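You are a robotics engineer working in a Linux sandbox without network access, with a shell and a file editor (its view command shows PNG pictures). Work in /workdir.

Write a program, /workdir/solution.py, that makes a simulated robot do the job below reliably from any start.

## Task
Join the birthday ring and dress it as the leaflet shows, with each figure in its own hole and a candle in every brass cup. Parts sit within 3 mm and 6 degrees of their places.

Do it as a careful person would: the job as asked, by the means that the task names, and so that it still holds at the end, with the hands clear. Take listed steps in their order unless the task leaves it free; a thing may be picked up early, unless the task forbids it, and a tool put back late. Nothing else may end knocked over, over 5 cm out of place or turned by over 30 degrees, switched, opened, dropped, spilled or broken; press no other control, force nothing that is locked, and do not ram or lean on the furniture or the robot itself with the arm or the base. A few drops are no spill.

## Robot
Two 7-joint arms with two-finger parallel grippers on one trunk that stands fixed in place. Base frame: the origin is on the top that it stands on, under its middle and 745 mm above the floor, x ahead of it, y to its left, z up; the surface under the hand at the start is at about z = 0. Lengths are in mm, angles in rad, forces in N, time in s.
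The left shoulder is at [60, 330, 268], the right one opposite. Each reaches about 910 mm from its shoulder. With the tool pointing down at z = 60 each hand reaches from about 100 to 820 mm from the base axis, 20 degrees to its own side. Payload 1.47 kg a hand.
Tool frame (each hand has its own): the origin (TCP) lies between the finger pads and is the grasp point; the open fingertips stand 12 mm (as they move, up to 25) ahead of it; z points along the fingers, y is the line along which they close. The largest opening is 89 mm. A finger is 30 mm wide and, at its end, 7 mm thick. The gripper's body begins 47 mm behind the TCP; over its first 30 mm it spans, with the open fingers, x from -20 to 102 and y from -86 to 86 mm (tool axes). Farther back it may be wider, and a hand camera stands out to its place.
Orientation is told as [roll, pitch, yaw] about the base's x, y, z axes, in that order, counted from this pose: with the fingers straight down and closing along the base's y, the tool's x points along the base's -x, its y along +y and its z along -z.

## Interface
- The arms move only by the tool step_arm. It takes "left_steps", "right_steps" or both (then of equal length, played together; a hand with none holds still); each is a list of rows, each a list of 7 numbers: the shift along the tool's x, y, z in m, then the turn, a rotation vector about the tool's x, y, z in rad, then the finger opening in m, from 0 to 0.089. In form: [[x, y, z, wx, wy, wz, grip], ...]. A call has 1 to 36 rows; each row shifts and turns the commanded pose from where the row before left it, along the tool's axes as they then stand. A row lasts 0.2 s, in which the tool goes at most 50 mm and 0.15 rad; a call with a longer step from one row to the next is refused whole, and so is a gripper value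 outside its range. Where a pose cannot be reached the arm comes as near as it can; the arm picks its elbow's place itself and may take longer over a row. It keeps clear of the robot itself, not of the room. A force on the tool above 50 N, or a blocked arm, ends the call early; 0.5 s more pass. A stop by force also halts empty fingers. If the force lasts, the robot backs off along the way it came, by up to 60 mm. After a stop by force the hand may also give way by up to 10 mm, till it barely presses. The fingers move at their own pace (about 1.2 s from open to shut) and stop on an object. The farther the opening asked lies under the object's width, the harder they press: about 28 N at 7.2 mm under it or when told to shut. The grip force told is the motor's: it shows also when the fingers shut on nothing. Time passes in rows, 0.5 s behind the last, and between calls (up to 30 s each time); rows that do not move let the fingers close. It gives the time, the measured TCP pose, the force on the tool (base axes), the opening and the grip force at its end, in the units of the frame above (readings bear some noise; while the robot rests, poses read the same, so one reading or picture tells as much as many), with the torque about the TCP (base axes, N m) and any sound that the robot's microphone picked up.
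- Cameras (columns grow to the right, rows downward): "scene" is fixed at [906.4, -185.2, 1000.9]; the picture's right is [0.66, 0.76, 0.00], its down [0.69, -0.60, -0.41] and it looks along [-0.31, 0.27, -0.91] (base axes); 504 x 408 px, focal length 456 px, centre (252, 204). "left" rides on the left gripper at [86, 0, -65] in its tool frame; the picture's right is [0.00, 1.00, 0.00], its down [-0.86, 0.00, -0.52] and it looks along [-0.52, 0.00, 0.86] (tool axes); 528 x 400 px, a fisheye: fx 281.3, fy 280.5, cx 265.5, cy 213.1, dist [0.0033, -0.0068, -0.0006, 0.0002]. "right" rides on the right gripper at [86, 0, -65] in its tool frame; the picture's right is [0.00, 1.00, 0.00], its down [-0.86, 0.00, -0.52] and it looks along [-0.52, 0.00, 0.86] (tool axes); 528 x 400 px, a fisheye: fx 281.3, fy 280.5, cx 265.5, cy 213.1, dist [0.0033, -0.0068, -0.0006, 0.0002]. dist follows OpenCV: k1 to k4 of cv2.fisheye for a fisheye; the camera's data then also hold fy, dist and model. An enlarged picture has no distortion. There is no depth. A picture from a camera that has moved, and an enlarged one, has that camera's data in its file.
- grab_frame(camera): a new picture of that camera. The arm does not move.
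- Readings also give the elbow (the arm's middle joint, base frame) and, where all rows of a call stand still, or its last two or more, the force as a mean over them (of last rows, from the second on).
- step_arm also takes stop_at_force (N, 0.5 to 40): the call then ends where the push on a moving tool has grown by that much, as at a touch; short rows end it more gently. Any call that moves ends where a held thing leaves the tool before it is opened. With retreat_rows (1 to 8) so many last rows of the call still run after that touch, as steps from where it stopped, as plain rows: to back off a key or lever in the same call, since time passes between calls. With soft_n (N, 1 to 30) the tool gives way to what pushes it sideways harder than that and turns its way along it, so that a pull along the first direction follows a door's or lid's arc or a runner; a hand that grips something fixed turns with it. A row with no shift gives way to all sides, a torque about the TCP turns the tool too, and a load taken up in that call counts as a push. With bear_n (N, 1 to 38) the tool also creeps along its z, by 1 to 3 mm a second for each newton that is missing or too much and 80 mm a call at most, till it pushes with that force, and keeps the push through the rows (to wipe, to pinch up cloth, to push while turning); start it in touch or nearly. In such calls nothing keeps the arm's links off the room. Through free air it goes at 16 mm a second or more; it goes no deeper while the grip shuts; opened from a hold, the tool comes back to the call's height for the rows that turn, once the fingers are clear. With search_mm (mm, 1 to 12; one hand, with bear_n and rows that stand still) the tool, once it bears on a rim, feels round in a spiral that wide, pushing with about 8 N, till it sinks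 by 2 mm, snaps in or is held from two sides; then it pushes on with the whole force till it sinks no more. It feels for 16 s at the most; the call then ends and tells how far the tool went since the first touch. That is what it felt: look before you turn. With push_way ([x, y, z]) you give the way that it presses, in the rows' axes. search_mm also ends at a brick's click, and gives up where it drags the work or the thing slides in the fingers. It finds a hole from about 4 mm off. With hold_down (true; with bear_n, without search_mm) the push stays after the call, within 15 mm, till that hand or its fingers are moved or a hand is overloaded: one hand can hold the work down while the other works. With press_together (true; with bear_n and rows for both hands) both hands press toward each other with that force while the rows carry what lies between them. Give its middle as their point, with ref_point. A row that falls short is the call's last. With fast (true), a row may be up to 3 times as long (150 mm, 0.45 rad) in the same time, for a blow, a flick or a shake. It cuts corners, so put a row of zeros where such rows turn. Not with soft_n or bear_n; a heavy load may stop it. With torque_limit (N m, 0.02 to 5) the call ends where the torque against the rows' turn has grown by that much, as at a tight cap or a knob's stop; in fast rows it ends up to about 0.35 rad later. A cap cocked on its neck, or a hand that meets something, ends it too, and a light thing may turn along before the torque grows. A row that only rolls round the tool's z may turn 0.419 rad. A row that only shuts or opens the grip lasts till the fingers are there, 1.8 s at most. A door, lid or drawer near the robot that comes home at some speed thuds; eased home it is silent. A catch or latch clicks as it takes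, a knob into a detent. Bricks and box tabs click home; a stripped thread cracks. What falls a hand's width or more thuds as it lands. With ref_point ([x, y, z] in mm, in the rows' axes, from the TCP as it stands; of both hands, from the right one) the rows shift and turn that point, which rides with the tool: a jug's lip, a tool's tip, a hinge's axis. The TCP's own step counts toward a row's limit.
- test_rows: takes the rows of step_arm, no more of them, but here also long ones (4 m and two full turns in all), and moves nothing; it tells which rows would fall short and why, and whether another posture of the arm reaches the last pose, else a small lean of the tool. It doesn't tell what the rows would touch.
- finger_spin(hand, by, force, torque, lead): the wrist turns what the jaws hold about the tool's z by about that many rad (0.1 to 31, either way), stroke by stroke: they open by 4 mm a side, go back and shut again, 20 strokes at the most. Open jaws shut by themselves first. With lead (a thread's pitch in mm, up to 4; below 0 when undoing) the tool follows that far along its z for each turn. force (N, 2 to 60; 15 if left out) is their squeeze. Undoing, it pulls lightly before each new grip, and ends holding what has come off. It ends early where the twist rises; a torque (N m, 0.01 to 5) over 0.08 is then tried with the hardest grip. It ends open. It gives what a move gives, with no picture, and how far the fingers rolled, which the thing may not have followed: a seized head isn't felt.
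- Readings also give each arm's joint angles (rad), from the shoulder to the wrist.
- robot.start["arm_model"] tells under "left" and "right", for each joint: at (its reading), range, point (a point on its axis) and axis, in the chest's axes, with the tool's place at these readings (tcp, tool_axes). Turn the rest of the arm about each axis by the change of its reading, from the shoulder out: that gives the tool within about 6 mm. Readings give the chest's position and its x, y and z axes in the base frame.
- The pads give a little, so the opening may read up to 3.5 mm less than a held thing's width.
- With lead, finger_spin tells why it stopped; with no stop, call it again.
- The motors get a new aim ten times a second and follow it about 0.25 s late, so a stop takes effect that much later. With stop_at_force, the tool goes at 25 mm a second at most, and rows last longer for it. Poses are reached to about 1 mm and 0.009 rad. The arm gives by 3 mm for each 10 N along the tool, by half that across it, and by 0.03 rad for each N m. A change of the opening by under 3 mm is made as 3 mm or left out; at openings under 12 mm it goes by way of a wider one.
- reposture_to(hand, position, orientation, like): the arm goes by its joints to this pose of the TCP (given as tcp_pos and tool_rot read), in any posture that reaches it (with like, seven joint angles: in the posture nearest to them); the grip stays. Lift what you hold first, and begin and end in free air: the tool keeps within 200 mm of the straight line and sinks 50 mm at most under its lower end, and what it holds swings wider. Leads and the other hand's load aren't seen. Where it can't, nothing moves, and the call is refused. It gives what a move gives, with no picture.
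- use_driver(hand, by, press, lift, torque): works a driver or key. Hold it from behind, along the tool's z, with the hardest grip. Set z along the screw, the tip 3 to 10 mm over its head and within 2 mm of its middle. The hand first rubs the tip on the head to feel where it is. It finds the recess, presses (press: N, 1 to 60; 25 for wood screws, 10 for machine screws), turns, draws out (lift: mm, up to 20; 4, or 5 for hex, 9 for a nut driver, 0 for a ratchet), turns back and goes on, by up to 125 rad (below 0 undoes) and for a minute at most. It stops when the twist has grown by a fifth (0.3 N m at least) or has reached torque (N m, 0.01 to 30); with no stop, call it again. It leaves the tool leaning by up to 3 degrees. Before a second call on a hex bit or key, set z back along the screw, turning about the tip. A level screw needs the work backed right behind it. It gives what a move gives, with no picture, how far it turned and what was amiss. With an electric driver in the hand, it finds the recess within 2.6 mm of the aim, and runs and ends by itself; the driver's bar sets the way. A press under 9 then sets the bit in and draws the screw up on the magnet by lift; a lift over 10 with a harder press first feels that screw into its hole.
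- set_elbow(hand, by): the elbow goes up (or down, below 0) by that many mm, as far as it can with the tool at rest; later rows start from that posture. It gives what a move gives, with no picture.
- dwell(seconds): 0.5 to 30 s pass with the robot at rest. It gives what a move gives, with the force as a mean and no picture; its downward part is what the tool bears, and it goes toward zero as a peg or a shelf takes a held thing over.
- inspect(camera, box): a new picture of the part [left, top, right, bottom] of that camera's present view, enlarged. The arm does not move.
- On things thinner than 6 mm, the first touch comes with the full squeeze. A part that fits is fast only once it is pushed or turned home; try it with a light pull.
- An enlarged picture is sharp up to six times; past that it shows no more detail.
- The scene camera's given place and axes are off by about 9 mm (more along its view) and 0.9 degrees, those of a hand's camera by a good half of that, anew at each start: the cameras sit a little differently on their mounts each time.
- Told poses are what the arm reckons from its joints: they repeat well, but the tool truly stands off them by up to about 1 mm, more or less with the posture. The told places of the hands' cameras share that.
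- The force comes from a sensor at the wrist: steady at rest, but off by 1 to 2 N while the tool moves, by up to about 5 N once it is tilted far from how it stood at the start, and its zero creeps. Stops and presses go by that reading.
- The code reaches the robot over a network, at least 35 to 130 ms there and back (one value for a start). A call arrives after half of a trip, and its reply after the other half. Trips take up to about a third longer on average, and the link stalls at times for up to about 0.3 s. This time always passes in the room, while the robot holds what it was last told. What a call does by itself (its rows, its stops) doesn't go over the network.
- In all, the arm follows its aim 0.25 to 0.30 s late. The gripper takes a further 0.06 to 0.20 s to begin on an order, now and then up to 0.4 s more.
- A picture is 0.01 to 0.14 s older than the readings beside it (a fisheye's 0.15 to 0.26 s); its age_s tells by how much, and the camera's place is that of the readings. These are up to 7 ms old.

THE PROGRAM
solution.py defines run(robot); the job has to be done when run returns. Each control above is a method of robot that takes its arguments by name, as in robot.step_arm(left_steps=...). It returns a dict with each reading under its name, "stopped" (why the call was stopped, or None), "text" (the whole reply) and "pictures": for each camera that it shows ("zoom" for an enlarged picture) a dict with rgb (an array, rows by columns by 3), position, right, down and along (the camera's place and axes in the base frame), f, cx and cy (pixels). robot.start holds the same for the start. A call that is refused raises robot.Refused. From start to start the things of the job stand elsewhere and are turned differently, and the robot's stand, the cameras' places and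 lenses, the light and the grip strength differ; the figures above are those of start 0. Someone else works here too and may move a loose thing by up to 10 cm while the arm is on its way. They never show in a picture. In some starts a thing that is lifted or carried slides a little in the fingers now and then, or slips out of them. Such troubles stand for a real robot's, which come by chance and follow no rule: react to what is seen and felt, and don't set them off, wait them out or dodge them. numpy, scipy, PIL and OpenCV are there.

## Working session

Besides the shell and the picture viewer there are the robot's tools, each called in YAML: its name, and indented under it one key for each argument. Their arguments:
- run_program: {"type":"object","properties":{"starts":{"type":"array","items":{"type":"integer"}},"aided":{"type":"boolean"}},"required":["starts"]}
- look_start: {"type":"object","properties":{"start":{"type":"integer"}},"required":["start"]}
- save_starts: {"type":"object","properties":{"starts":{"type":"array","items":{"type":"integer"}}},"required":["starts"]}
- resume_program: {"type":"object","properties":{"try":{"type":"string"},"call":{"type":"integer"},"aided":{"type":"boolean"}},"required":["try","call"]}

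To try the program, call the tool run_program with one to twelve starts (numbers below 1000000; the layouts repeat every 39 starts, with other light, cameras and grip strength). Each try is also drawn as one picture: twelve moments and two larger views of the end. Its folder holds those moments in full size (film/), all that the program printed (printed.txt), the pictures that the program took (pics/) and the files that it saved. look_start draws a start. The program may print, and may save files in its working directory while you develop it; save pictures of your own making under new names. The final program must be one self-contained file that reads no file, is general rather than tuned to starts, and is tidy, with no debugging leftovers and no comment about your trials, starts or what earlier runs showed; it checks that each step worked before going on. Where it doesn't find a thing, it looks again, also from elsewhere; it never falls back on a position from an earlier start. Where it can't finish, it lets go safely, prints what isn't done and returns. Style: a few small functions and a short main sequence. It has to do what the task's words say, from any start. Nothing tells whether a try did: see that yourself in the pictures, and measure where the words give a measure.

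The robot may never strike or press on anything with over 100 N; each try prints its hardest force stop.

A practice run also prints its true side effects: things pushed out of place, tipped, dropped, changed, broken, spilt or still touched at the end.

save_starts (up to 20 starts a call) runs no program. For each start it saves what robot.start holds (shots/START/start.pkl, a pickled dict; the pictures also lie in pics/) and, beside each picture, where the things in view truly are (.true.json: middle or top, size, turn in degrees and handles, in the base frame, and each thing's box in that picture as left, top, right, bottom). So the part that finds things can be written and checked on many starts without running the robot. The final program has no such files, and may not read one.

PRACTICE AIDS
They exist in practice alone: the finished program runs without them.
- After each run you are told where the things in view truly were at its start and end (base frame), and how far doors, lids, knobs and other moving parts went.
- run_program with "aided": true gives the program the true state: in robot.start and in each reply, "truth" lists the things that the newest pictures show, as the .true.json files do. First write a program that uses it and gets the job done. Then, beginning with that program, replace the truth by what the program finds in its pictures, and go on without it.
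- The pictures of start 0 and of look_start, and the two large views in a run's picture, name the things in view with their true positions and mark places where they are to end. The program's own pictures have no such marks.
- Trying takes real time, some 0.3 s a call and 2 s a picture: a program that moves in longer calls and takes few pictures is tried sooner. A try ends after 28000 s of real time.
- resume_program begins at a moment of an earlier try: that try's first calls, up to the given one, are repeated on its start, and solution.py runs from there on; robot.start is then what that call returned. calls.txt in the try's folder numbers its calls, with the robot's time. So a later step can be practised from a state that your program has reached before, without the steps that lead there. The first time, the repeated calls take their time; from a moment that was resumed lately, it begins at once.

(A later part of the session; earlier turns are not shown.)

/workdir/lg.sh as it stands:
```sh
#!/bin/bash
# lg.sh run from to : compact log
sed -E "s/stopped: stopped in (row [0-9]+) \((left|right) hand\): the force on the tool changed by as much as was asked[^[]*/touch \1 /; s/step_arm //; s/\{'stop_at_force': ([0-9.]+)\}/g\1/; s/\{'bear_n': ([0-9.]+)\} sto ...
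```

run_program:
  starts: [82,110]
  aided: true

```text
start 82: the program ran to its end; ended at 1971 s after 876 calls; force stops 0; side effects: none; picture: runs/022_start82/film.png
truly, at the start (base frame, mm): yellow ring quarter middle [618.0, -384.0, 19.0], turned 105.0 degrees; red ring quarter middle [734.0, -362.0, 18.0], turned -92.0 degrees; blue ring quarter middle [474.0, -365.0, 19.0], turned 90.0 degrees; brass candle cup middle [676.0, -60.0, 23.0], turned 7.0 degrees; brass candle cup middle [625.0, 116.0, 24.0], turned 1.0 degrees; brass candle cup middle [560.0, 243.0, 14.0], turned -40.0 degrees; brass candle cup middle [702.0, 57.0, 23.0], turned -105.0 degrees; birthday candle middle [470.0, -6.0, 49.0], turned 90.0 degrees; birthday candle middle [470.0, 48.0, 49.0], turned 90.0 degrees; birthday candle middle [470.0, 102.0, 49.0], turned 90.0 degrees; birthday candle middle [470.0, 156.0, 49.0], turned 90.0 degrees; turned toadstool figure middle [560.0, 102.0, 40.0], turned 90.0 degrees; turned fir figure middle [489.0, -256.0, 44.0], turned 156.0 degrees; turned acorn figure middle [497.0, 209.0, 39.0], turned -178.0 degrees; turned gnome figure middle [733.0, 167.0, 17.0], turned -123.0 degrees; birthday ring leaflet middle [287.0, -168.0, 133.0], turned 87.0 degrees
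truly, at the end (base frame, mm): yellow ring quarter middle [547.0, -214.0, 19.0], turned -180.0 degrees; red ring quarter middle [616.0, -142.0, 19.0], turned -89.0 degrees; blue ring quarter middle [545.0, -73.0, 19.0], turned 1.0 degrees; brass candle cup middle [473.0, -114.0, 31.0], turned 78.0 degrees; brass candle cup middle [620.0, -172.0, 31.0], turned -51.0 degrees; brass candle cup middle [575.0, -70.0, 31.0], turned -83.0 degrees; brass candle cup middle [517.0, -217.0, 31.0], turned -158.0 degrees; birthday candle middle [473.0, -115.0, 71.0], turned 99.0 degrees; birthday candle middle [517.0, -217.0, 71.0], turned 53.0 degrees; birthday candle middle [620.0, -172.0, 71.0], turned 40.0 degrees; birthday candle middle [575.0, -70.0, 71.0], turned 63.0 degrees; turned toadstool figure middle [473.0, -175.0, 46.0], turned 48.0 degrees; turned fir figure middle [578.0, -216.0, 52.0], turned 153.0 degrees; turned acorn figure middle [618.0, -112.0, 47.0], turned 107.0 degrees; turned gnome figure middle [514.0, -71.0, 53.0], turned -159.0 degrees
Setback: the cup is not where it was.

start 110: the program ran to its end; ended at 1825 s after 815 calls; force stops 0; side effects: none; picture: runs/022_start110/film.png
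truly, at the start (base frame, mm): yellow ring quarter middle [449.0, -295.0, 19.0], turned 21.0 degrees; red ring quarter middle [673.0, -294.0, 19.0], turned -38.0 degrees; blue ring quarter middle [633.0, -54.0, 19.0], turned -150.0 degrees; brass candle cup middle [655.0, 209.0, 23.0], turned -104.0 degrees; brass candle cup middle [461.0, 156.0, 23.0], turned 90.0 degrees; brass candle cup middle [539.0, 309.0, 23.0], turned 102.0 degrees; brass candle cup middle [447.0, 311.0, 23.0], turned -64.0 degrees; birthday candle middle [420.0, 94.0, 49.0], turned 90.0 degrees; birthday candle middle [420.0, 148.0, 49.0], turned 90.0 degrees; birthday candle middle [420.0, 202.0, 49.0], turned 90.0 degrees; birthday candle middle [420.0, 256.0, 49.0], turned 90.0 degrees; turned toadstool figure middle [554.0, 233.0, 38.0], turned -22.0 degrees; turned fir figure middle [333.0, -202.0, 26.0], turned 110.0 degrees; turned acorn figure middle [648.0, 289.0, 39.0], turned 6.0 degrees; turned gnome figure middle [544.0, 148.0, 45.0], turned 62.0 degrees; green ring quarter middle [425.0, -50.0, 19.0], turned 90.0 degrees
truly, at the end (base frame, mm): yellow ring quarter middle [495.0, -119.0, 19.0], turned -180.0 degrees; red ring quarter middle [566.0, -48.0, 19.0], turned -90.0 degrees; blue ring quarter middle [495.0, 22.0, 19.0], turned 0.0 degrees; brass candle cup middle [465.0, -122.0, 31.0], turned -172.0 degrees; brass candle cup middle [422.0, -19.0, 31.0], turned 72.0 degrees; brass candle cup middle [568.0, -78.0, 31.0], turned 52.0 degrees; brass candle cup middle [525.0, 24.0, 31.0], turned -81.0 degrees; birthday candle middle [422.0, -18.0, 71.0], turned 77.0 degrees; birthday candle middle [465.0, -122.0, 71.0], turned 90.0 degrees; birthday candle middle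 [569.0, -78.0, 71.0], turned 51.0 degrees; birthday candle middle [525.0, 25.0, 71.0], turned 51.0 degrees; turned toadstool figure middle [422.0, -79.0, 46.0], turned -73.0 degrees; turned fir figure middle [525.0, -121.0, 52.0], turned 81.0 degrees; turned acorn figure middle [569.0, -18.0, 47.0], turned -39.0 degrees; turned gnome figure middle [466.0, 24.0, 53.0], turned 42.0 degrees
Setback: the blue is not where it was.
```

```bash
cd /workdir; ./lg.sh 022_start82 | grep -v "ring [13]\|fills True\|lined up\|g4 touch" | head -48 | cut -c1-150; ./lg.sh 022_start110 | grep "fir\|SETB\|shim" | cut -c1-150; grep -h "shim\|CRASH" runs/022*/log.txt | head -3
```

```text
 81 c36 v10 calibrated [465.6,-149.2,9.0] t0 h-180.0 [err [-0.8,0.7,0] T0] [[-2.3,1.6,8.2,-0.3,0.1,0.6],[1.6,0.1,4.1,-0.4,0,-0.5]]
 182 c68 v24 find red [738.2,-362.2,6.1] t19 h-2.5 [err [-0.7,0.3,0.3] T18]
 237 c78 v27 locate gnome [699.5,166.4,30.7] t112 h24.1 q=0.84 [err [-0.1,-0.8,0.2] T112]
 237 c78 v27 find gnome [699.5,166.4,30.7] t112 h24.1 [err [-0.1,-0.8,0.2] T112]
 237 c78 v27 survey 68s board [574.5,-150.4,0] t0 h0.0 leaflet [379.4,-171.9,0] t0 h-3.6
 277 c89 v30 == advance yellow green
 295 c98 v33 locate yellow [609.8,-385.0,9.3] t0 h-164.9 q=0.93 [err [0.2,1.1,0.3] T0]
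 321 c108 v36 locate fir [488.7,-255.4,8.6] t0 h-93.6 q=0.89 [err [-0.3,0.6,-0.4] T0]
 321 c108 v36 move_aside
 321 c108 v36 plan fir 80 right cost 0.6 lean 0 phi -0 w33.3 d[0. 0. 5.] 0s
 321 c108 v36 no plan fir 80 limit -10 0s
 336 c115 v37 took fir [-0.1,-0.1,0,0,0,0] q=0.86 gap 33.5
 336 c115 v37 set_down
 339 c118 v38 load [0.7,0,-1.1,-0.5,-1.9,-0.1] s=0.71 gap 33.5 [err [-0.9,2.3,1.1] T1]
 343 c120 v38 g3 touch row 10 [561.4,-291.2,37.8] [0.4,-0.4,0.3] 33.5 
 345 c122 v38 == advance yellow green
 363 c131 v41 locate yellow [609.8,-385.0,9.5] t0 h-164.9 q=0.91 [err [0.2,1.1,0.5] T0]
 363 c131 v41 plan yellow 1 right cost 2.7 lean 0 phi -0 w44.0 d[ -3. -16. 5.] 0s
 375 c138 v42 took yellow [0.6,-0.2,0,0,0,0] q=0.93 gap 44.3
 380 c141 v43 load [0.1,-0.6,0,0.3,0.1,-0.4] s=0.82 gap 44.3 [err [0.5,0.9,0.4] T1]
 386 c145 v44 pressed True [0.7,1.6,0.4]
 414 c157 v47 == advance red yellow
 443 c167 v50 locate red [739.0,-361.7,6.1] t18 h-2.3 q=0.93 [err [-0.2,0.8,0.3] T18]
 443 c167 v50 no plan red 1 limit inf 0s
 443 c167 v50 move_aside
 443 c167 v50 no plan red 80 limit inf 5s
 468 c176 v53 locate cup [675.8,-59.1,9.1] t0 h24.2 q=0.89 [err [-0.2,0.9,0.4] T0]
 468 c176 v53 move_aside
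 468 c176 v53 plan cup 80 right cost 1.1 lean 0 phi -0 w19.5 d[ 0. 0. 17.] 0s
 468 c176 v53 no plan cup 80 limit -10 0s
 468 c176 v53 no plan cup 80 limit -10 0s
 481 c183 v54 took cup [0.4,0.3,0,0,0,0] q=0.84 gap 20.5
 481 c183 v54 set_down
 484 c186 v55 load [1.4,-0.8,-0.8,0,-0.3,0] s=0.69 gap 20.5 [err [-0.1,0.9,1.4] T0]
 488 c188 v55 g3 touch row 10 [686.1,-104.8,51.1] [0.1,0.2,0.5] 20.5 
 491 c190 v55 == advance red yellow
 511 c200 v58 locate red [739.1,-361.5,6.4] t18 h-2.3 q=0.90 [err [0,1.0,0.6] T18]
 511 c200 v58 no plan red 1 limit inf 0s
 511 c200 v58 move_aside
 511 c200 v58 no plan red 80 limit inf 5s
 544 c210 v61 locate cup [686.3,-105.7,8.9] t0 h79.1 q=0.85 [err [-0.7,1.3,0.2] T0]
 544 c210 v61 move_aside
 544 c210 v61 plan cup 80 right cost 1.2 lean 0 phi -0 w19.5 d[ 0. 0. 17.] 0s
 544 c210 v61 no plan cup 80 limit -10 0s
 544 c210 v61 no plan cup 80 limit -10 0s
 551 c213 v62 !! SETBACK in take the cup is not where it was q=0.00
 694 c257 v79 locate cup [692.6,-52.4,9.0] t0 h58.6 q=0.86 [err [-0.4,0.6,0.2] T0]
 694 c257 v79 find cup [692.6,-52.4,9.0] t0 h58.6 [err [-0.4,0.6,0.2] T0]
 201 c72 v24 find fir [360.2,-200.9,5.9] t54 h177.2 [err [-1.1,-0.5,0.4] T56]
 328 c109 v34 !! SETBACK in take the blue is not where it was q=0.06
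 1195 c507 v131 == advance fir yellow
 1210 c516 v134 locate fir [361.7,-201.5,6.8] t56 h172.9 q=0.82 [err [-0.2,-0.2,0.5] T56]
 1210 c516 v134 no plan fir 24 limit inf 1s
 1210 c516 v134 no plan fir 80 limit inf 2s
 1210 c516 v134 plan fir 80 right cost 3.6 lean 14 phi -70 w33.3 d[ 5. 0. 15.] 1s
 1227 c523 v135 took fir [0.3,-0.1,0,0,0,0] q=0.83 gap 32.9
 1239 c530 v136 == advance fir yellow
 1255 c539 v139 locate fir [617.9,-332.0,28.9] t100 h151.6 q=0.93 [err [-0.3,-0.5,-0.1] T100]
 1255 c539 v139 plan fir 24 right cost 11.1 lean 60 phi -40 w27.4 d[-4. 0. 29.] 1s
 1255 c539 v139 no plan fir 80 limit 6 0s
 1255 c539 v139 no plan fir 80 limit -5 0s
 1274 c547 v140 took fir [-0.3,0.4,0,0,0,0.1] q=0.93 gap 27.1
 1319 c566 v145 fills True fir yellow [0,-0.3,-0.4] t0 h-0.0 q=0.95 [err [-0.5,-0.7,-0.3] T0]
```

run_program:
  starts: [98,105,80,93,107,112,88,100,103,111,113,115]
  aided: true

```text
start 98: the program ran to its end; ended at 2115 s after 928 calls; force stops 0; side effects: none; picture: runs/023_start98/film.png
truly, at the start (base frame, mm): yellow ring quarter middle [698.0, -457.0, 19.0], turned 41.0 degrees; red ring quarter middle [706.0, -266.0, 19.0], turned 48.0 degrees; blue ring quarter middle [472.0, -338.0, 19.0], turned 60.0 degrees; brass candle cup middle [763.0, -145.0, 14.0], turned 68.0 degrees; brass candle cup middle [687.0, 250.0, 14.0], turned 26.0 degrees; brass candle cup middle [696.0, 49.0, 23.0], turned 168.0 degrees; brass candle cup middle [596.0, 229.0, 14.0], turned -52.0 degrees; birthday candle middle [470.0, -6.0, 49.0], turned 90.0 degrees; birthday candle middle [470.0, 48.0, 49.0], turned 90.0 degrees; birthday candle middle [470.0, 102.0, 49.0], turned 90.0 degrees; birthday candle middle [470.0, 156.0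, 49.0], turned 90.0 degrees; turned toadstool figure middle [594.0, 135.0, 38.0], turned 124.0 degrees; turned fir figure middle [587.0, 25.0, 31.0], turned -121.0 degrees; turned acorn figure middle [698.0, 102.0, 39.0], turned -48.0 degrees; turned gnome figure middle [528.0, 270.0, 12.0], turned 163.0 degrees; birthday ring leaflet middle [278.0, -117.0, 133.0], turned 93.0 degrees
truly, at the end (base frame, mm): yellow ring quarter middle [545.0, -214.0, 19.0], turned -179.0 degrees; red ring quarter middle [615.0, -143.0, 19.0], turned -90.0 degrees; blue ring quarter middle [543.0, -72.0, 19.0], turned 1.0 degrees; brass candle cup middle [515.0, -216.0, 31.0], turned -157.0 degrees; brass candle cup middle [574.0, -69.0, 31.0], turned 129.0 degrees; brass candle cup middle [470.0, -115.0, 31.0], turned 120.0 degrees; brass candle cup middle [618.0, -173.0, 31.0], turned 8.0 degrees; birthday candle middle [470.0, -115.0, 71.0], turned 73.0 degrees; birthday candle middle [515.0, -216.0, 71.0], turned 57.0 degrees; birthday candle middle [619.0, -173.0, 71.0], turned 33.0 degrees; birthday candle middle [574.0, -69.0, 71.0], turned 44.0 degrees; turned toadstool figure middle [471.0, -174.0, 46.0], turned 69.0 degrees; turned fir figure middle [575.0, -216.0, 52.0], turned -68.0 degrees; turned acorn figure middle [618.0, -113.0, 47.0], turned -89.0 degrees; turned gnome figure middle [514.0, -70.0, 53.0], turned -79.0 degrees
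Setback: the gnome does not go into its place.

start 105: the program ran to its end; ended at 2055 s after 891 calls; force stops 0; side effects: none; picture: runs/023_start105/film.png
truly, at the start (base frame, mm): yellow ring quarter middle [569.0, -165.0, 19.0], turned 90.0 degrees; red ring quarter middle [700.0, -73.0, 19.0], turned -150.0 degrees; blue ring quarter middle [459.0, -191.0, 19.0], turned -107.0 degrees; brass candle cup middle [718.0, 406.0, 23.0], turned -47.0 degrees; brass candle cup middle [618.0, 337.0, 23.0], turned -84.0 degrees; brass candle cup middle [555.0, 432.0, 14.0], turned -65.0 degrees; brass candle cup middle [703.0, 256.0, 23.0], turned -159.0 degrees; birthday candle middle [470.0, 194.0, 49.0], turned 90.0 degrees; birthday candle middle [470.0, 248.0, 49.0], turned 90.0 degrees; birthday candle middle [470.0, 302.0, 49.0], turned 90.0 degrees; birthday candle middle [470.0, 356.0, 49.0], turned 90.0 degrees; turned toadstool figure middle [638.0, 450.0, 29.0], turned 50.0 degrees; turned fir figure middle [360.0, 334.0, 14.0], turned 73.0 degrees; turned acorn figure middle [492.0, 391.0, 39.0], turned 8.0 degrees; turned gnome figure middle [562.0, 414.0, 34.0], turned 141.0 degrees; birthday ring leaflet middle [291.0, 53.0, 133.0], turned 88.0 degrees
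truly, at the end (base frame, mm): yellow ring quarter middle [545.0, -20.0, 19.0], turned 179.0 degrees; red ring quarter middle [617.0, 49.0, 19.0], turned -91.0 degrees; blue ring quarter middle [547.0, 120.0, 19.0], turned -1.0 degrees; brass candle cup middle [619.0, 19.0, 31.0], turned -111.0 degrees; brass candle cup middle [515.0, -23.0, 31.0], turned -142.0 degrees; brass candle cup middle [577.0, 123.0, 31.0], turned -141.0 degrees; brass candle cup middle [473.0, 81.0, 31.0], turned 135.0 degrees; birthday candle middle [473.0, 81.0, 71.0], turned 79.0 degrees; birthday candle middle [515.0, -23.0, 71.0], turned 66.0 degrees; birthday candle middle [620.0, 19.0, 71.0], turned 42.0 degrees; birthday candle middle [578.0, 123.0, 71.0], turned 57.0 degrees; turned toadstool figure middle [473.0, 21.0, 46.0], turned -17.0 degrees; turned fir figure middle [575.0, -23.0, 52.0], turned 82.0 degrees; turned acorn figure middle [620.0, 79.0, 47.0], turned -5.0 degrees; turned gnome figure middle [517.0, 123.0, 53.0], turned 132.0 degrees
Setback: a gnome is missing.
Setback: the cup is not where it was.
Setback: there is no way to set the fir down.

start 80: the program ran to its end; ended at 1560 s after 718 calls; force stops 0; side effects: none; picture: runs/023_start80/film.png
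truly, at the start (base frame, mm): yellow ring quarter middle [519.0, -215.0, 19.0], turned 90.0 degrees; red ring quarter middle [693.0, -235.0, 17.0], turned 83.0 degrees; blue ring quarter middle [424.0, -215.0, 19.0], turned 90.0 degrees; brass candle cup middle [486.0, -111.0, 23.0], turned 83.0 degrees; brass candle cup middle [459.0, 207.0, 23.0], turned -124.0 degrees; brass candle cup middle [643.0, 366.0, 23.0], turned 91.0 degrees; brass candle cup middle [503.0, 382.0, 14.0], turned 0.0 degrees; birthday candle middle [420.0, 144.0, 49.0], turned 90.0 degrees; birthday candle middle [420.0, 198.0, 49.0], turned 90.0 degrees; birthday candle middle [420.0, 252.0, 49.0], turned 90.0 degrees; birthday candle middle [420.0, 306.0, 49.0], turned 90.0 degrees; turned toadstool figure middle [627.0, 261.0, 38.0], turned -72.0 degrees; turned fir figure middle [361.0, 239.0, 35.0], turned -96.0 degrees; turned acorn figure middle [467.0, 333.0, 39.0], turned -174.0 degrees; turned gnome figure middle [589.0, 360.0, 45.0], turned 20.0 degrees; birthday ring leaflet middle [229.0, -2.0, 133.0], turned 91.0 degrees
truly, at the end (base frame, mm): yellow ring quarter middle [493.0, -72.0, 19.0], turned 179.0 degrees; red ring quarter middle [564.0, -3.0, 19.0], turned -91.0 degrees; blue ring quarter middle [494.0, 70.0, 19.0], turned -2.0 degrees; brass candle cup middle [463.0, -74.0, 31.0], turned 122.0 degrees; brass candle cup middle [420.0, 31.0, 31.0], turned -143.0 degrees; brass candle cup middle [567.0, -33.0, 31.0], turned 22.0 degrees; brass candle cup middle [525.0, 71.0, 31.0], turned -33.0 degrees; birthday candle middle [421.0, 31.0, 71.0], turned 77.0 degrees; birthday candle middle [462.0, -74.0, 71.0], turned 65.0 degrees; birthday candle middle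 [567.0, -33.0, 71.0], turned 58.0 degrees; birthday candle middle [525.0, 71.0, 71.0], turned 100.0 degrees; turned toadstool figure middle [420.0, -29.0, 46.0], turned -135.0 degrees; turned fir figure middle [524.0, -75.0, 52.0], turned -155.0 degrees; turned acorn figure middle [567.0, 27.0, 47.0], turned 157.0 degrees; turned gnome figure middle [464.0, 73.0, 53.0], turned -41.0 degrees

start 93: the program ran to its end; ended at 2039 s after 912 calls; force stops 0; side effects: none; picture: runs/023_start93/film.png
truly, at the start (base frame, mm): yellow ring quarter middle [569.0, -265.0, 19.0], turned 90.0 degrees; red ring quarter middle [707.0, -92.0, 19.0], turned -21.0 degrees; blue ring quarter middle [414.0, -357.0, 18.0], turned -80.0 degrees; brass candle cup middle [706.0, 142.0, 23.0], turned 36.0 degrees; brass candle cup middle [569.0, 352.0, 14.0], turned -51.0 degrees; brass candle cup middle [650.0, 202.0, 25.0], turned 90.0 degrees; brass candle cup middle [663.0, 288.0, 23.0], turned 99.0 degrees; birthday candle middle [470.0, 94.0, 49.0], turned 90.0 degrees; birthday candle middle [470.0, 148.0, 49.0], turned 90.0 degrees; birthday candle middle [470.0, 202.0, 49.0], turned 90.0 degrees; birthday candle middle [470.0, 256.0, 49.0], turned 90.0 degrees; turned toadstool figure middle [560.0, 202.0, 40.0], turned 90.0 degrees; turned fir figure middle [606.0, 87.0, 44.0], turned -97.0 degrees; turned acorn figure middle [487.0, 337.0, 30.0], turned 87.0 degrees; turned gnome figure middle [541.0, 298.0, 45.0], turned -95.0 degrees; green ring quarter middle [475.0, -50.0, 19.0], turned 90.0 degrees
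truly, at the end (base frame, mm): yellow ring quarter middle [545.0, -122.0, 19.0], turned 180.0 degrees; red ring quarter middle [616.0, -51.0, 19.0], turned -90.0 degrees; blue ring quarter middle [546.0, 19.0, 19.0], turned 0.0 degrees; brass candle cup middle [473.0, -20.0, 31.0], turned -14.0 degrees; brass candle cup middle [577.0, 22.0, 31.0], turned -97.0 degrees; brass candle cup middle [514.0, -124.0, 31.0], turned 21.0 degrees; brass candle cup middle [619.0, -82.0, 31.0], turned 84.0 degrees; birthday candle middle [474.0, -20.0, 71.0], turned 80.0 degrees; birthday candle middle [514.0, -125.0, 71.0], turned 48.0 degrees; birthday candle middle [618.0, -82.0, 71.0], turned 43.0 degrees; birthday candle middle [577.0, 22.0, 71.0], turned -133.0 degrees; turned toadstool figure middle [473.0, -81.0, 46.0], turned 55.0 degrees; turned fir figure middle [575.0, -125.0, 52.0], turned -142.0 degrees; turned acorn figure middle [619.0, -21.0, 47.0], turned 51.0 degrees; turned gnome figure middle [516.0, 22.0, 53.0], turned -125.0 degrees
Setback: the left camera cannot make out the green quarter.
Setback: the left camera cannot make out the green quarter.
Setback: the left camera cannot make out the green quarter.
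Setback: the candle does not go into its place.
Setback: the right hand did not get there: there is no way.

start 107: the program ran to its end; ended at 1542 s after 705 calls; force stops 0; side effects: none; picture: runs/023_start107/film.png
truly, at the start (base frame, mm): yellow ring quarter middle [577.0, -80.0, 19.0], turned 168.0 degrees; red ring quarter middle [658.0, -334.0, 19.0], turned 136.0 degrees; blue ring quarter middle [368.0, -451.0, 19.0], turned -33.0 degrees; brass candle cup middle [696.0, -170.0, 13.0], turned -121.0 degrees; brass candle cup middle [557.0, 166.0, 23.0], turned 61.0 degrees; brass candle cup middle [620.0, 209.0, 23.0], turned 156.0 degrees; brass candle cup middle [600.0, 102.0, 25.0], turned -39.0 degrees; birthday candle middle [420.0, -6.0, 49.0], turned 90.0 degrees; birthday candle middle [420.0, 48.0, 49.0], turned 90.0 degrees; birthday candle middle [420.0, 102.0, 49.0], turned 90.0 degrees; birthday candle middle [420.0, 156.0, 49.0], turned 90.0 degrees; turned toadstool figure middle [510.0, 102.0, 40.0], turned 90.0 degrees; turned fir figure middle [462.0, -5.0, 44.0], turned -52.0 degrees; turned acorn figure middle [650.0, 71.0, 39.0], turned -67.0 degrees; turned gnome figure middle [510.0, 48.0, 47.0], turned 90.0 degrees; birthday ring leaflet middle [233.0, -95.0, 133.0], turned 89.0 degrees
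truly, at the end (base frame, mm): yellow ring quarter middle [498.0, -219.0, 19.0], turned -178.0 degrees; red ring quarter middle [567.0, -145.0, 19.0], turned -89.0 degrees; blue ring quarter middle [494.0, -77.0, 19.0], turned 2.0 degrees; brass candle cup middle [468.0, -222.0, 31.0], turned 150.0 degrees; brass candle cup middle [571.0, -176.0, 31.0], turned -1.0 degrees; brass candle cup middle [525.0, -73.0, 31.0], turned 116.0 degrees; brass candle cup middle [422.0, -119.0, 31.0], turned -81.0 degrees; birthday candle middle [422.0, -119.0, 71.0], turned 71.0 degrees; birthday candle middle [468.0, -223.0, 71.0], turned 44.0 degrees; birthday candle middle [571.0, -175.0, 71.0], turned 36.0 degrees; birthday candle middle [526.0, -73.0, 71.0], turned 42.0 degrees; turned toadstool figure middle [424.0, -181.0, 46.0], turned 53.0 degrees; turned fir figure middle [529.0, -221.0, 52.0], turned -84.0 degrees; turned acorn figure middle [569.0, -115.0, 47.0], turned -95.0 degrees; turned gnome figure middle [464.0, -75.0, 53.0], turned 84.0 degrees

start 112: the program ran to its end; ended at 1678 s after 770 calls; force stops 0; side effects: none; picture: runs/023_start112/film.png
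truly, at the start (base frame, mm): yellow ring quarter middle [469.0, -265.0, 19.0], turned 90.0 degrees; red ring quarter middle [589.0, -39.0, 19.0], turned 115.0 degrees; blue ring quarter middle [318.0, -333.0, 19.0], turned -30.0 degrees; brass candle cup middle [442.0, 7.0, 23.0], turned 116.0 degrees; brass candle cup middle [581.0, 230.0, 23.0], turned -132.0 degrees; brass candle cup middle [598.0, 164.0, 23.0], turned 111.0 degrees; brass candle cup middle [542.0, 290.0, 23.0], turned -85.0 degrees; birthday candle middle [370.0, 94.0, 49.0], turned 90.0 degrees; birthday candle middle [370.0, 148.0, 49.0], turned 90.0 degrees; birthday candle middle [370.0, 202.0, 49.0], turned 90.0 degrees; birthday candle middle [370.0, 256.0, 49.0], turned 90.0 degrees; turned toadstool figure middle [550.0, 350.0, 29.0], turned -169.0 degrees; turned fir figure middle [403.0, -159.0, 44.0], turned -25.0 degrees; turned acorn figure middle [603.0, 317.0, 39.0], turned 11.0 degrees; turned gnome figure middle [405.0, 331.0, 36.0], turned 9.0 degrees; birthday ring leaflet middle [194.0, 39.0, 133.0], turned 90.0 degrees
truly, at the end (base frame, mm): yellow ring quarter middle [445.0, -121.0, 19.0], turned -180.0 degrees; red ring quarter middle [516.0, -50.0, 19.0], turned -91.0 degrees; blue ring quarter middle [447.0, 20.0, 19.0], turned 0.0 degrees; brass candle cup middle [373.0, -21.0, 31.0], turned 128.0 degrees; brass candle cup middle [518.0, -81.0, 31.0], turned 171.0 degrees; brass candle cup middle [414.0, -124.0, 31.0], turned 51.0 degrees; brass candle cup middle [477.0, 23.0, 31.0], turned -111.0 degrees; birthday candle middle [373.0, -21.0, 71.0], turned 79.0 degrees; birthday candle middle [414.0, -124.0, 71.0], turned 84.0 degrees; birthday candle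 middle [518.0, -81.0, 71.0], turned 119.0 degrees; birthday candle middle [477.0, 23.0, 71.0], turned 132.0 degrees; turned toadstool figure middle [372.0, -81.0, 46.0], turned 103.0 degrees; turned fir figure middle [475.0, -124.0, 52.0], turned -1.0 degrees; turned acorn figure middle [519.0, -20.0, 47.0], turned -45.0 degrees; turned gnome figure middle [417.0, 23.0, 53.0], turned 7.0 degrees

start 88: the program ran to its end; ended at 1779 s after 779 calls; force stops 0; side effects: none; picture: runs/023_start88/film.png
truly, at the start (base frame, mm): yellow ring quarter middle [567.0, -308.0, 19.0], turned -101.0 degrees; red ring quarter middle [685.0, -17.0, 19.0], turned -153.0 degrees; blue ring quarter middle [474.0, -215.0, 19.0], turned 90.0 degrees; brass candle cup middle [672.0, 121.0, 24.0], turned 3.0 degrees; brass candle cup middle [624.0, 199.0, 24.0], turned 41.0 degrees; brass candle cup middle [646.0, 384.0, 13.0], turned -38.0 degrees; brass candle cup middle [609.0, 309.0, 23.0], turned 69.0 degrees; birthday candle middle [470.0, 144.0, 49.0], turned 90.0 degrees; birthday candle middle [470.0, 198.0, 49.0], turned 90.0 degrees; birthday candle middle [470.0, 252.0, 49.0], turned 90.0 degrees; birthday candle middle [470.0, 306.0, 49.0], turned 90.0 degrees; turned toadstool figure middle [543.0, 336.0, 38.0], turned -107.0 degrees; turned fir figure middle [547.0, 88.0, 44.0], turned -133.0 degrees; turned acorn figure middle [523.0, 403.0, 30.0], turned -41.0 degrees; turned gnome figure middle [506.0, 214.0, 45.0], turned -126.0 degrees; birthday ring leaflet middle [287.0, 22.0, 133.0], turned 95.0 degrees
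truly, at the end (base frame, mm): yellow ring quarter middle [545.0, -69.0, 19.0], turned 180.0 degrees; red ring quarter middle [615.0, 1.0, 19.0], turned -90.0 degrees; blue ring quarter middle [544.0, 72.0, 19.0], turned -1.0 degrees; brass candle cup middle [471.0, 32.0, 31.0], turned 19.0 degrees; brass candle cup middle [515.0, -72.0, 31.0], turned 3.0 degrees; brass candle cup middle [575.0, 74.0, 31.0], turned 156.0 degrees; brass candle cup middle [618.0, -29.0, 31.0], turned 25.0 degrees; birthday candle middle [471.0, 32.0, 71.0], turned 82.0 degrees; birthday candle middle [515.0, -71.0, 71.0], turned 60.0 degrees; birthday candle middle [618.0, -28.0, 71.0], turned 48.0 degrees; birthday candle middle [574.0, 74.0, 71.0], turned 62.0 degrees; turned toadstool figure middle [471.0, -28.0, 46.0], turned -170.0 degrees; turned fir figure middle [576.0, -72.0, 52.0], turned 37.0 degrees; turned acorn figure middle [618.0, 31.0, 47.0], turned -86.0 degrees; turned gnome figure middle [514.0, 75.0, 53.0], turned -143.0 degrees
Setback: there is no way to set the fir down.

start 100: the program ran to its end; ended at 2135 s after 915 calls; force stops 0; side effects: none; picture: runs/023_start100/film.png
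truly, at the start (base frame, mm): yellow ring quarter middle [631.0, -313.0, 19.0], turned -34.0 degrees; red ring quarter middle [725.0, -3.0, 19.0], turned 72.0 degrees; blue ring quarter middle [457.0, -372.0, 19.0], turned -64.0 degrees; brass candle cup middle [724.0, 310.0, 23.0], turned 4.0 degrees; brass candle cup middle [659.0, 317.0, 23.0], turned 17.0 degrees; brass candle cup middle [704.0, 222.0, 23.0], turned 144.0 degrees; brass candle cup middle [650.0, 256.0, 25.0], turned 90.0 degrees; birthday candle middle [470.0, 94.0, 49.0], turned 90.0 degrees; birthday candle middle [470.0, 148.0, 49.0], turned 90.0 degrees; birthday candle middle [470.0, 202.0, 49.0], turned 90.0 degrees; birthday candle middle [470.0, 256.0, 49.0], turned 90.0 degrees; turned toadstool figure middle [518.0, 225.0, 38.0], turned 97.0 degrees; turned fir figure middle [618.0, 7.0, 23.0], turned -177.0 degrees; turned acorn figure middle [527.0, 352.0, 30.0], turned 46.0 degrees; turned gnome figure middle [610.0, 290.0, 45.0], turned -91.0 degrees; green ring quarter middle [475.0, -50.0, 19.0], turned 90.0 degrees
truly, at the end (base frame, mm): yellow ring quarter middle [552.0, -139.0, 19.0], turned 178.0 degrees; red ring quarter middle [624.0, -71.0, 19.0], turned -91.0 degrees; blue ring quarter middle [554.0, 1.0, 19.0], turned -3.0 degrees; brass candle cup middle [585.0, 2.0, 31.0], turned -44.0 degrees; brass candle cup middle [626.0, -102.0, 31.0], turned -37.0 degrees; brass candle cup middle [522.0, -141.0, 31.0], turned 81.0 degrees; brass candle cup middle [480.0, -37.0, 31.0], turned 30.0 degrees; birthday candle middle [480.0, -37.0, 71.0], turned 76.0 degrees; birthday candle middle [522.0, -141.0, 71.0], turned 68.0 degrees; birthday candle middle [626.0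, -101.0, 71.0], turned 42.0 degrees; birthday candle middle [585.0, 2.0, 71.0], turned 81.0 degrees; turned toadstool figure middle [480.0, -96.0, 46.0], turned 57.0 degrees; turned fir figure middle [582.0, -144.0, 52.0], turned 156.0 degrees; turned acorn figure middle [627.0, -42.0, 47.0], turned 19.0 degrees; turned gnome figure middle [524.0, 5.0, 53.0], turned -132.0 degrees
Setback: a fir is gone from its place.
Setback: the ring is not where it was.

start 103: the program ran to its end; ended at 1950 s after 885 calls; force stops 0; side effects: none; picture: runs/023_start103/film.png
truly, at the start (base frame, mm): yellow ring quarter middle [574.0, -297.0, 19.0], turned 180.0 degrees; red ring quarter middle [634.0, -212.0, 19.0], turned 179.0 degrees; blue ring quarter middle [424.0, -315.0, 19.0], turned 90.0 degrees; brass candle cup middle [568.0, 72.0, 23.0], turned -179.0 degrees; brass candle cup middle [458.0, 229.0, 23.0], turned 60.0 degrees; brass candle cup middle [597.0, 302.0, 14.0], turned -13.0 degrees; brass candle cup middle [532.0, 229.0, 24.0], turned 153.0 degrees; birthday candle middle [420.0, 44.0, 49.0], turned 90.0 degrees; birthday candle middle [420.0, 98.0, 49.0], turned 90.0 degrees; birthday candle middle [420.0, 152.0, 49.0], turned 90.0 degrees; birthday candle middle [420.0, 206.0, 49.0], turned 90.0 degrees; turned toadstool figure middle [524.0, 300.0, 29.0], turned 53.0 degrees; turned fir figure middle [639.0, -60.0, 44.0], turned 107.0 degrees; turned acorn figure middle [650.0, 160.0, 39.0], turned 133.0 degrees; turned gnome figure middle [570.0, 128.0, 45.0], turned -148.0 degrees; green ring quarter middle [425.0, -100.0, 19.0], turned 90.0 degrees
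truly, at the end (base frame, mm): yellow ring quarter middle [497.0, -171.0, 19.0], turned -180.0 degrees; red ring quarter middle [567.0, -100.0, 19.0], turned -90.0 degrees; blue ring quarter middle [495.0, -29.0, 19.0], turned 0.0 degrees; brass candle cup middle [422.0, -70.0, 31.0], turned 157.0 degrees; brass candle cup middle [466.0, -174.0, 31.0], turned 37.0 degrees; brass candle cup middle [526.0, -27.0, 31.0], turned -156.0 degrees; brass candle cup middle [569.0, -130.0, 31.0], turned 98.0 degrees; birthday candle middle [422.0, -70.0, 71.0], turned 84.0 degrees; birthday candle middle [466.0, -173.0, 71.0], turned -84.0 degrees; birthday candle middle [569.0, -130.0, 71.0], turned 49.0 degrees; birthday candle middle [525.0, -27.0, 71.0], turned 42.0 degrees; turned toadstool figure middle [423.0, -131.0, 46.0], turned -17.0 degrees; turned fir figure middle [527.0, -174.0, 52.0], turned 127.0 degrees; turned acorn figure middle [569.0, -70.0, 47.0], turned 97.0 degrees; turned gnome figure middle [466.0, -27.0, 53.0], turned -173.0 degrees
Setback: the candle does not go into its place.

start 111: the program ran to its end; ended at 1768 s after 772 calls; force stops 0; side effects: none; picture: runs/023_start111/film.png
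truly, at the start (base frame, mm): yellow ring quarter middle [621.0, -311.0, 19.0], turned 86.0 degrees; red ring quarter middle [706.0, 14.0, 19.0], turned 159.0 degrees; blue ring quarter middle [517.0, -176.0, 19.0], turned 68.0 degrees; brass candle cup middle [721.0, -137.0, 23.0], turned -115.0 degrees; brass candle cup middle [478.0, 348.0, 23.0], turned -59.0 degrees; brass candle cup middle [701.0, 341.0, 23.0], turned 3.0 degrees; brass candle cup middle [585.0, 380.0, 14.0], turned 117.0 degrees; birthday candle middle [470.0, 144.0, 49.0], turned 90.0 degrees; birthday candle middle [470.0, 198.0, 49.0], turned 90.0 degrees; birthday candle middle [470.0, 252.0, 49.0], turned 90.0 degrees; birthday candle middle [470.0, 306.0, 49.0], turned 90.0 degrees; turned toadstool figure middle [560.0, 252.0, 40.0], turned 90.0 degrees; turned fir figure middle [351.0, 358.0, 14.0], turned -87.0 degrees; turned acorn figure middle [690.0, 273.0, 39.0], turned -76.0 degrees; turned gnome figure middle [607.0, 287.0, 45.0], turned -5.0 degrees; birthday ring leaflet middle [292.0, 23.0, 133.0], turned 89.0 degrees
truly, at the end (base frame, mm): yellow ring quarter middle [545.0, -71.0, 19.0], turned -180.0 degrees; red ring quarter middle [616.0, -1.0, 19.0], turned -91.0 degrees; blue ring quarter middle [545.0, 70.0, 19.0], turned 0.0 degrees; brass candle cup middle [472.0, 29.0, 31.0], turned -68.0 degrees; brass candle cup middle [514.0, -74.0, 31.0], turned -98.0 degrees; brass candle cup middle [618.0, -31.0, 31.0], turned -68.0 degrees; brass candle cup middle [575.0, 73.0, 31.0], turned 66.0 degrees; birthday candle middle [472.0, 29.0, 71.0], turned 74.0 degrees; birthday candle middle [515.0, -74.0, 71.0], turned 39.0 degrees; birthday candle middle [618.0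, -31.0, 71.0], turned 35.0 degrees; birthday candle middle [575.0, 72.0, 71.0], turned 46.0 degrees; turned toadstool figure middle [471.0, -32.0, 46.0], turned 42.0 degrees; turned fir figure middle [574.0, -74.0, 52.0], turned 98.0 degrees; turned acorn figure middle [619.0, 29.0, 47.0], turned -112.0 degrees; turned gnome figure middle [515.0, 72.0, 53.0], turned -37.0 degrees

start 113: the program ran to its end; ended at 1840 s after 831 calls; force stops 0; side effects: none; picture: runs/023_start113/film.png
truly, at the start (base frame, mm): yellow ring quarter middle [656.0, -42.0, 19.0], turned -13.0 degrees; red ring quarter middle [556.0, -325.0, 19.0], turned -113.0 degrees; blue ring quarter middle [424.0, -265.0, 19.0], turned 90.0 degrees; brass candle cup middle [663.0, 198.0, 23.0], turned -113.0 degrees; brass candle cup middle [600.0, 148.0, 25.0], turned 90.0 degrees; brass candle cup middle [537.0, 335.0, 14.0], turned -25.0 degrees; brass candle cup middle [478.0, 314.0, 23.0], turned 74.0 degrees; birthday candle middle [420.0, 94.0, 49.0], turned 90.0 degrees; birthday candle middle [420.0, 148.0, 49.0], turned 90.0 degrees; birthday candle middle [420.0, 202.0, 49.0], turned 90.0 degrees; birthday candle middle [420.0, 256.0, 49.0], turned 90.0 degrees; turned toadstool figure middle [644.0, 291.0, 38.0], turned -164.0 degrees; turned fir figure middle [653.0, -145.0, 44.0], turned -42.0 degrees; turned acorn figure middle [465.0, 174.0, 39.0], turned -52.0 degrees; turned gnome figure middle [573.0, 199.0, 29.0], turned -57.0 degrees; green ring quarter middle [425.0, -50.0, 19.0], turned 90.0 degrees
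truly, at the end (base frame, mm): yellow ring quarter middle [497.0, -121.0, 19.0], turned -179.0 degrees; red ring quarter middle [566.0, -50.0, 19.0], turned -89.0 degrees; blue ring quarter middle [495.0, 18.0, 19.0], turned 1.0 degrees; brass candle cup middle [466.0, -124.0, 31.0], turned 179.0 degrees; brass candle cup middle [422.0, -22.0, 31.0], turned 40.0 degrees; brass candle cup middle [525.0, 21.0, 31.0], turned -82.0 degrees; brass candle cup middle [569.0, -81.0, 31.0], turned 49.0 degrees; birthday candle middle [422.0, -21.0, 71.0], turned 87.0 degrees; birthday candle middle [466.0, -124.0, 71.0], turned 91.0 degrees; birthday candle middle [569.0, -81.0, 71.0], turned 41.0 degrees; birthday candle middle [525.0, 21.0, 71.0], turned 95.0 degrees; turned toadstool figure middle [423.0, -83.0, 46.0], turned 115.0 degrees; turned fir figure middle [527.0, -124.0, 52.0], turned -7.0 degrees; turned acorn figure middle [569.0, -21.0, 47.0], turned -79.0 degrees; turned gnome figure middle [465.0, 20.0, 53.0], turned -108.0 degrees
Setback: the red is not where it was.
Setback: the red has slipped.

start 115: the program ran to its end; ended at 2229 s after 944 calls; force stops 0; side effects: none; picture: runs/023_start115/film.png
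truly, at the start (base frame, mm): yellow ring quarter middle [519.0, -265.0, 19.0], turned 90.0 degrees; red ring quarter middle [639.0, -297.0, 19.0], turned 153.0 degrees; blue ring quarter middle [430.0, -307.0, 19.0], turned -76.0 degrees; brass candle cup middle [485.0, -48.0, 23.0], turned 103.0 degrees; brass candle cup middle [561.0, 151.0, 23.0], turned 176.0 degrees; brass candle cup middle [434.0, 334.0, 13.0], turned -52.0 degrees; brass candle cup middle [651.0, 269.0, 23.0], turned 12.0 degrees; birthday candle middle [420.0, 94.0, 49.0], turned 90.0 degrees; birthday candle middle [420.0, 148.0, 49.0], turned 90.0 degrees; birthday candle middle [420.0, 202.0, 49.0], turned 90.0 degrees; birthday candle middle [420.0, 256.0, 49.0], turned 90.0 degrees; turned toadstool figure middle [552.0, 203.0, 38.0], turned -73.0 degrees; turned fir figure middle [581.0, 27.0, 44.0], turned -128.0 degrees; turned acorn figure middle [520.0, 353.0, 30.0], turned 84.0 degrees; turned gnome figure middle [462.0, 160.0, 45.0], turned 23.0 degrees; birthday ring leaflet middle [244.0, -38.0, 133.0], turned 88.0 degrees
truly, at the end (base frame, mm): yellow ring quarter middle [495.0, -120.0, 19.0], turned -180.0 degrees; red ring quarter middle [566.0, -48.0, 19.0], turned -90.0 degrees; blue ring quarter middle [495.0, 22.0, 19.0], turned 0.0 degrees; brass candle cup middle [423.0, -19.0, 31.0], turned 96.0 degrees; brass candle cup middle [465.0, -122.0, 31.0], turned 127.0 degrees; brass candle cup middle [526.0, 25.0, 31.0], turned -101.0 degrees; brass candle cup middle [569.0, -79.0, 31.0], turned -39.0 degrees; birthday candle middle [423.0, -20.0, 71.0], turned 68.0 degrees; birthday candle middle [465.0, -122.0, 71.0], turned 47.0 degrees; birthday candle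 middle [569.0, -79.0, 71.0], turned 75.0 degrees; birthday candle middle [526.0, 25.0, 71.0], turned 102.0 degrees; turned toadstool figure middle [423.0, -79.0, 46.0], turned -128.0 degrees; turned fir figure middle [525.0, -122.0, 52.0], turned -155.0 degrees; turned acorn figure middle [569.0, -18.0, 47.0], turned -108.0 degrees; turned gnome figure middle [465.0, 24.0, 53.0], turned 11.0 degrees
Setback: the acorn is not where it was.
Setback: the left hand did not get there: there is no way.
Setback: the left hand did not get there: there is no way.
```

```bash
cd /workdir && ls && wc -l src/*.py && cat sb.sh lg.sh
```

```text
body.py
build.sh
dev.py
dev_collect.py
dev_rest.py
dev_trace.py
ds.py
e1.py
e10.py
e11.py
e12.py
e13.py
e14.py
e15.py
e16.py
e17.py
e18.py
e19.py
e2.py
e20.py
e21.py
e22.py
e23.py
e24.py
e25.py
e26.py
e27.py
e28.py
e28b.py
e28c.py
e28d.py
e29.py
e3.py
e30.py
e31.py
e32.py
e33.py
e34.py
e35.py
e36.py
e37.py
e38.py
e39.py
e4.py
e40.py
e41.py
e5.py
e6.py
e7.py
e8.py
e9.py
edit.py
kin.py
lg.sh
lib0.py
off.py
pics
rp.py
runs
sb.sh
shots
solution.py
src
start0
sv.py
tmp
tools_sheet.py
traj.py
truth.py
vis0.py
  212 src/a_model.py
  251 src/b_hand.py
  232 src/c_see.py
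   93 src/d_find.py
  239 src/e_table.py
  313 src/f_work.py
 1340 total
#!/bin/bash
# sb.sh run before starts... : setbacks with context
r=$1; b=$2; shift; shift
for s in "$@"; do echo "#### $s"; ./lg.sh ${r}_start$s | grep -n -B$b 'SETBACK\|END\|CAPPED' | awk '!(/no way there/ && c++>1)' | grep -v '^--' | sed -E 's/^([0-9]+)[-:] ?[0-9]+ /\1 /' | head -${N:-40} | cut -c1-${W:-160}; done
#!/bin/bash
# lg.sh run from to : compact log
sed -E "s/stopped: stopped in (row [0-9]+) \((left|right) hand\): the force on the tool changed by as much as was asked[^[]*/touch \1 /; s/step_arm //; s/\{'stop_at_force': ([0-9.]+)\}/g\1/; s/\{'bear_n': ([0-9.]+)\} stopped: None/bear\1/; s/ true tilt / T/; s/, /,/g; s/  +/ /g; s/-0\.0([],])/0\1/g; s/\b0\.0([],])/0\1/g" runs/$1/log.txt | sed -n "${2:-1},${3:-\$}p" | cut -c1-${W:-170}
```

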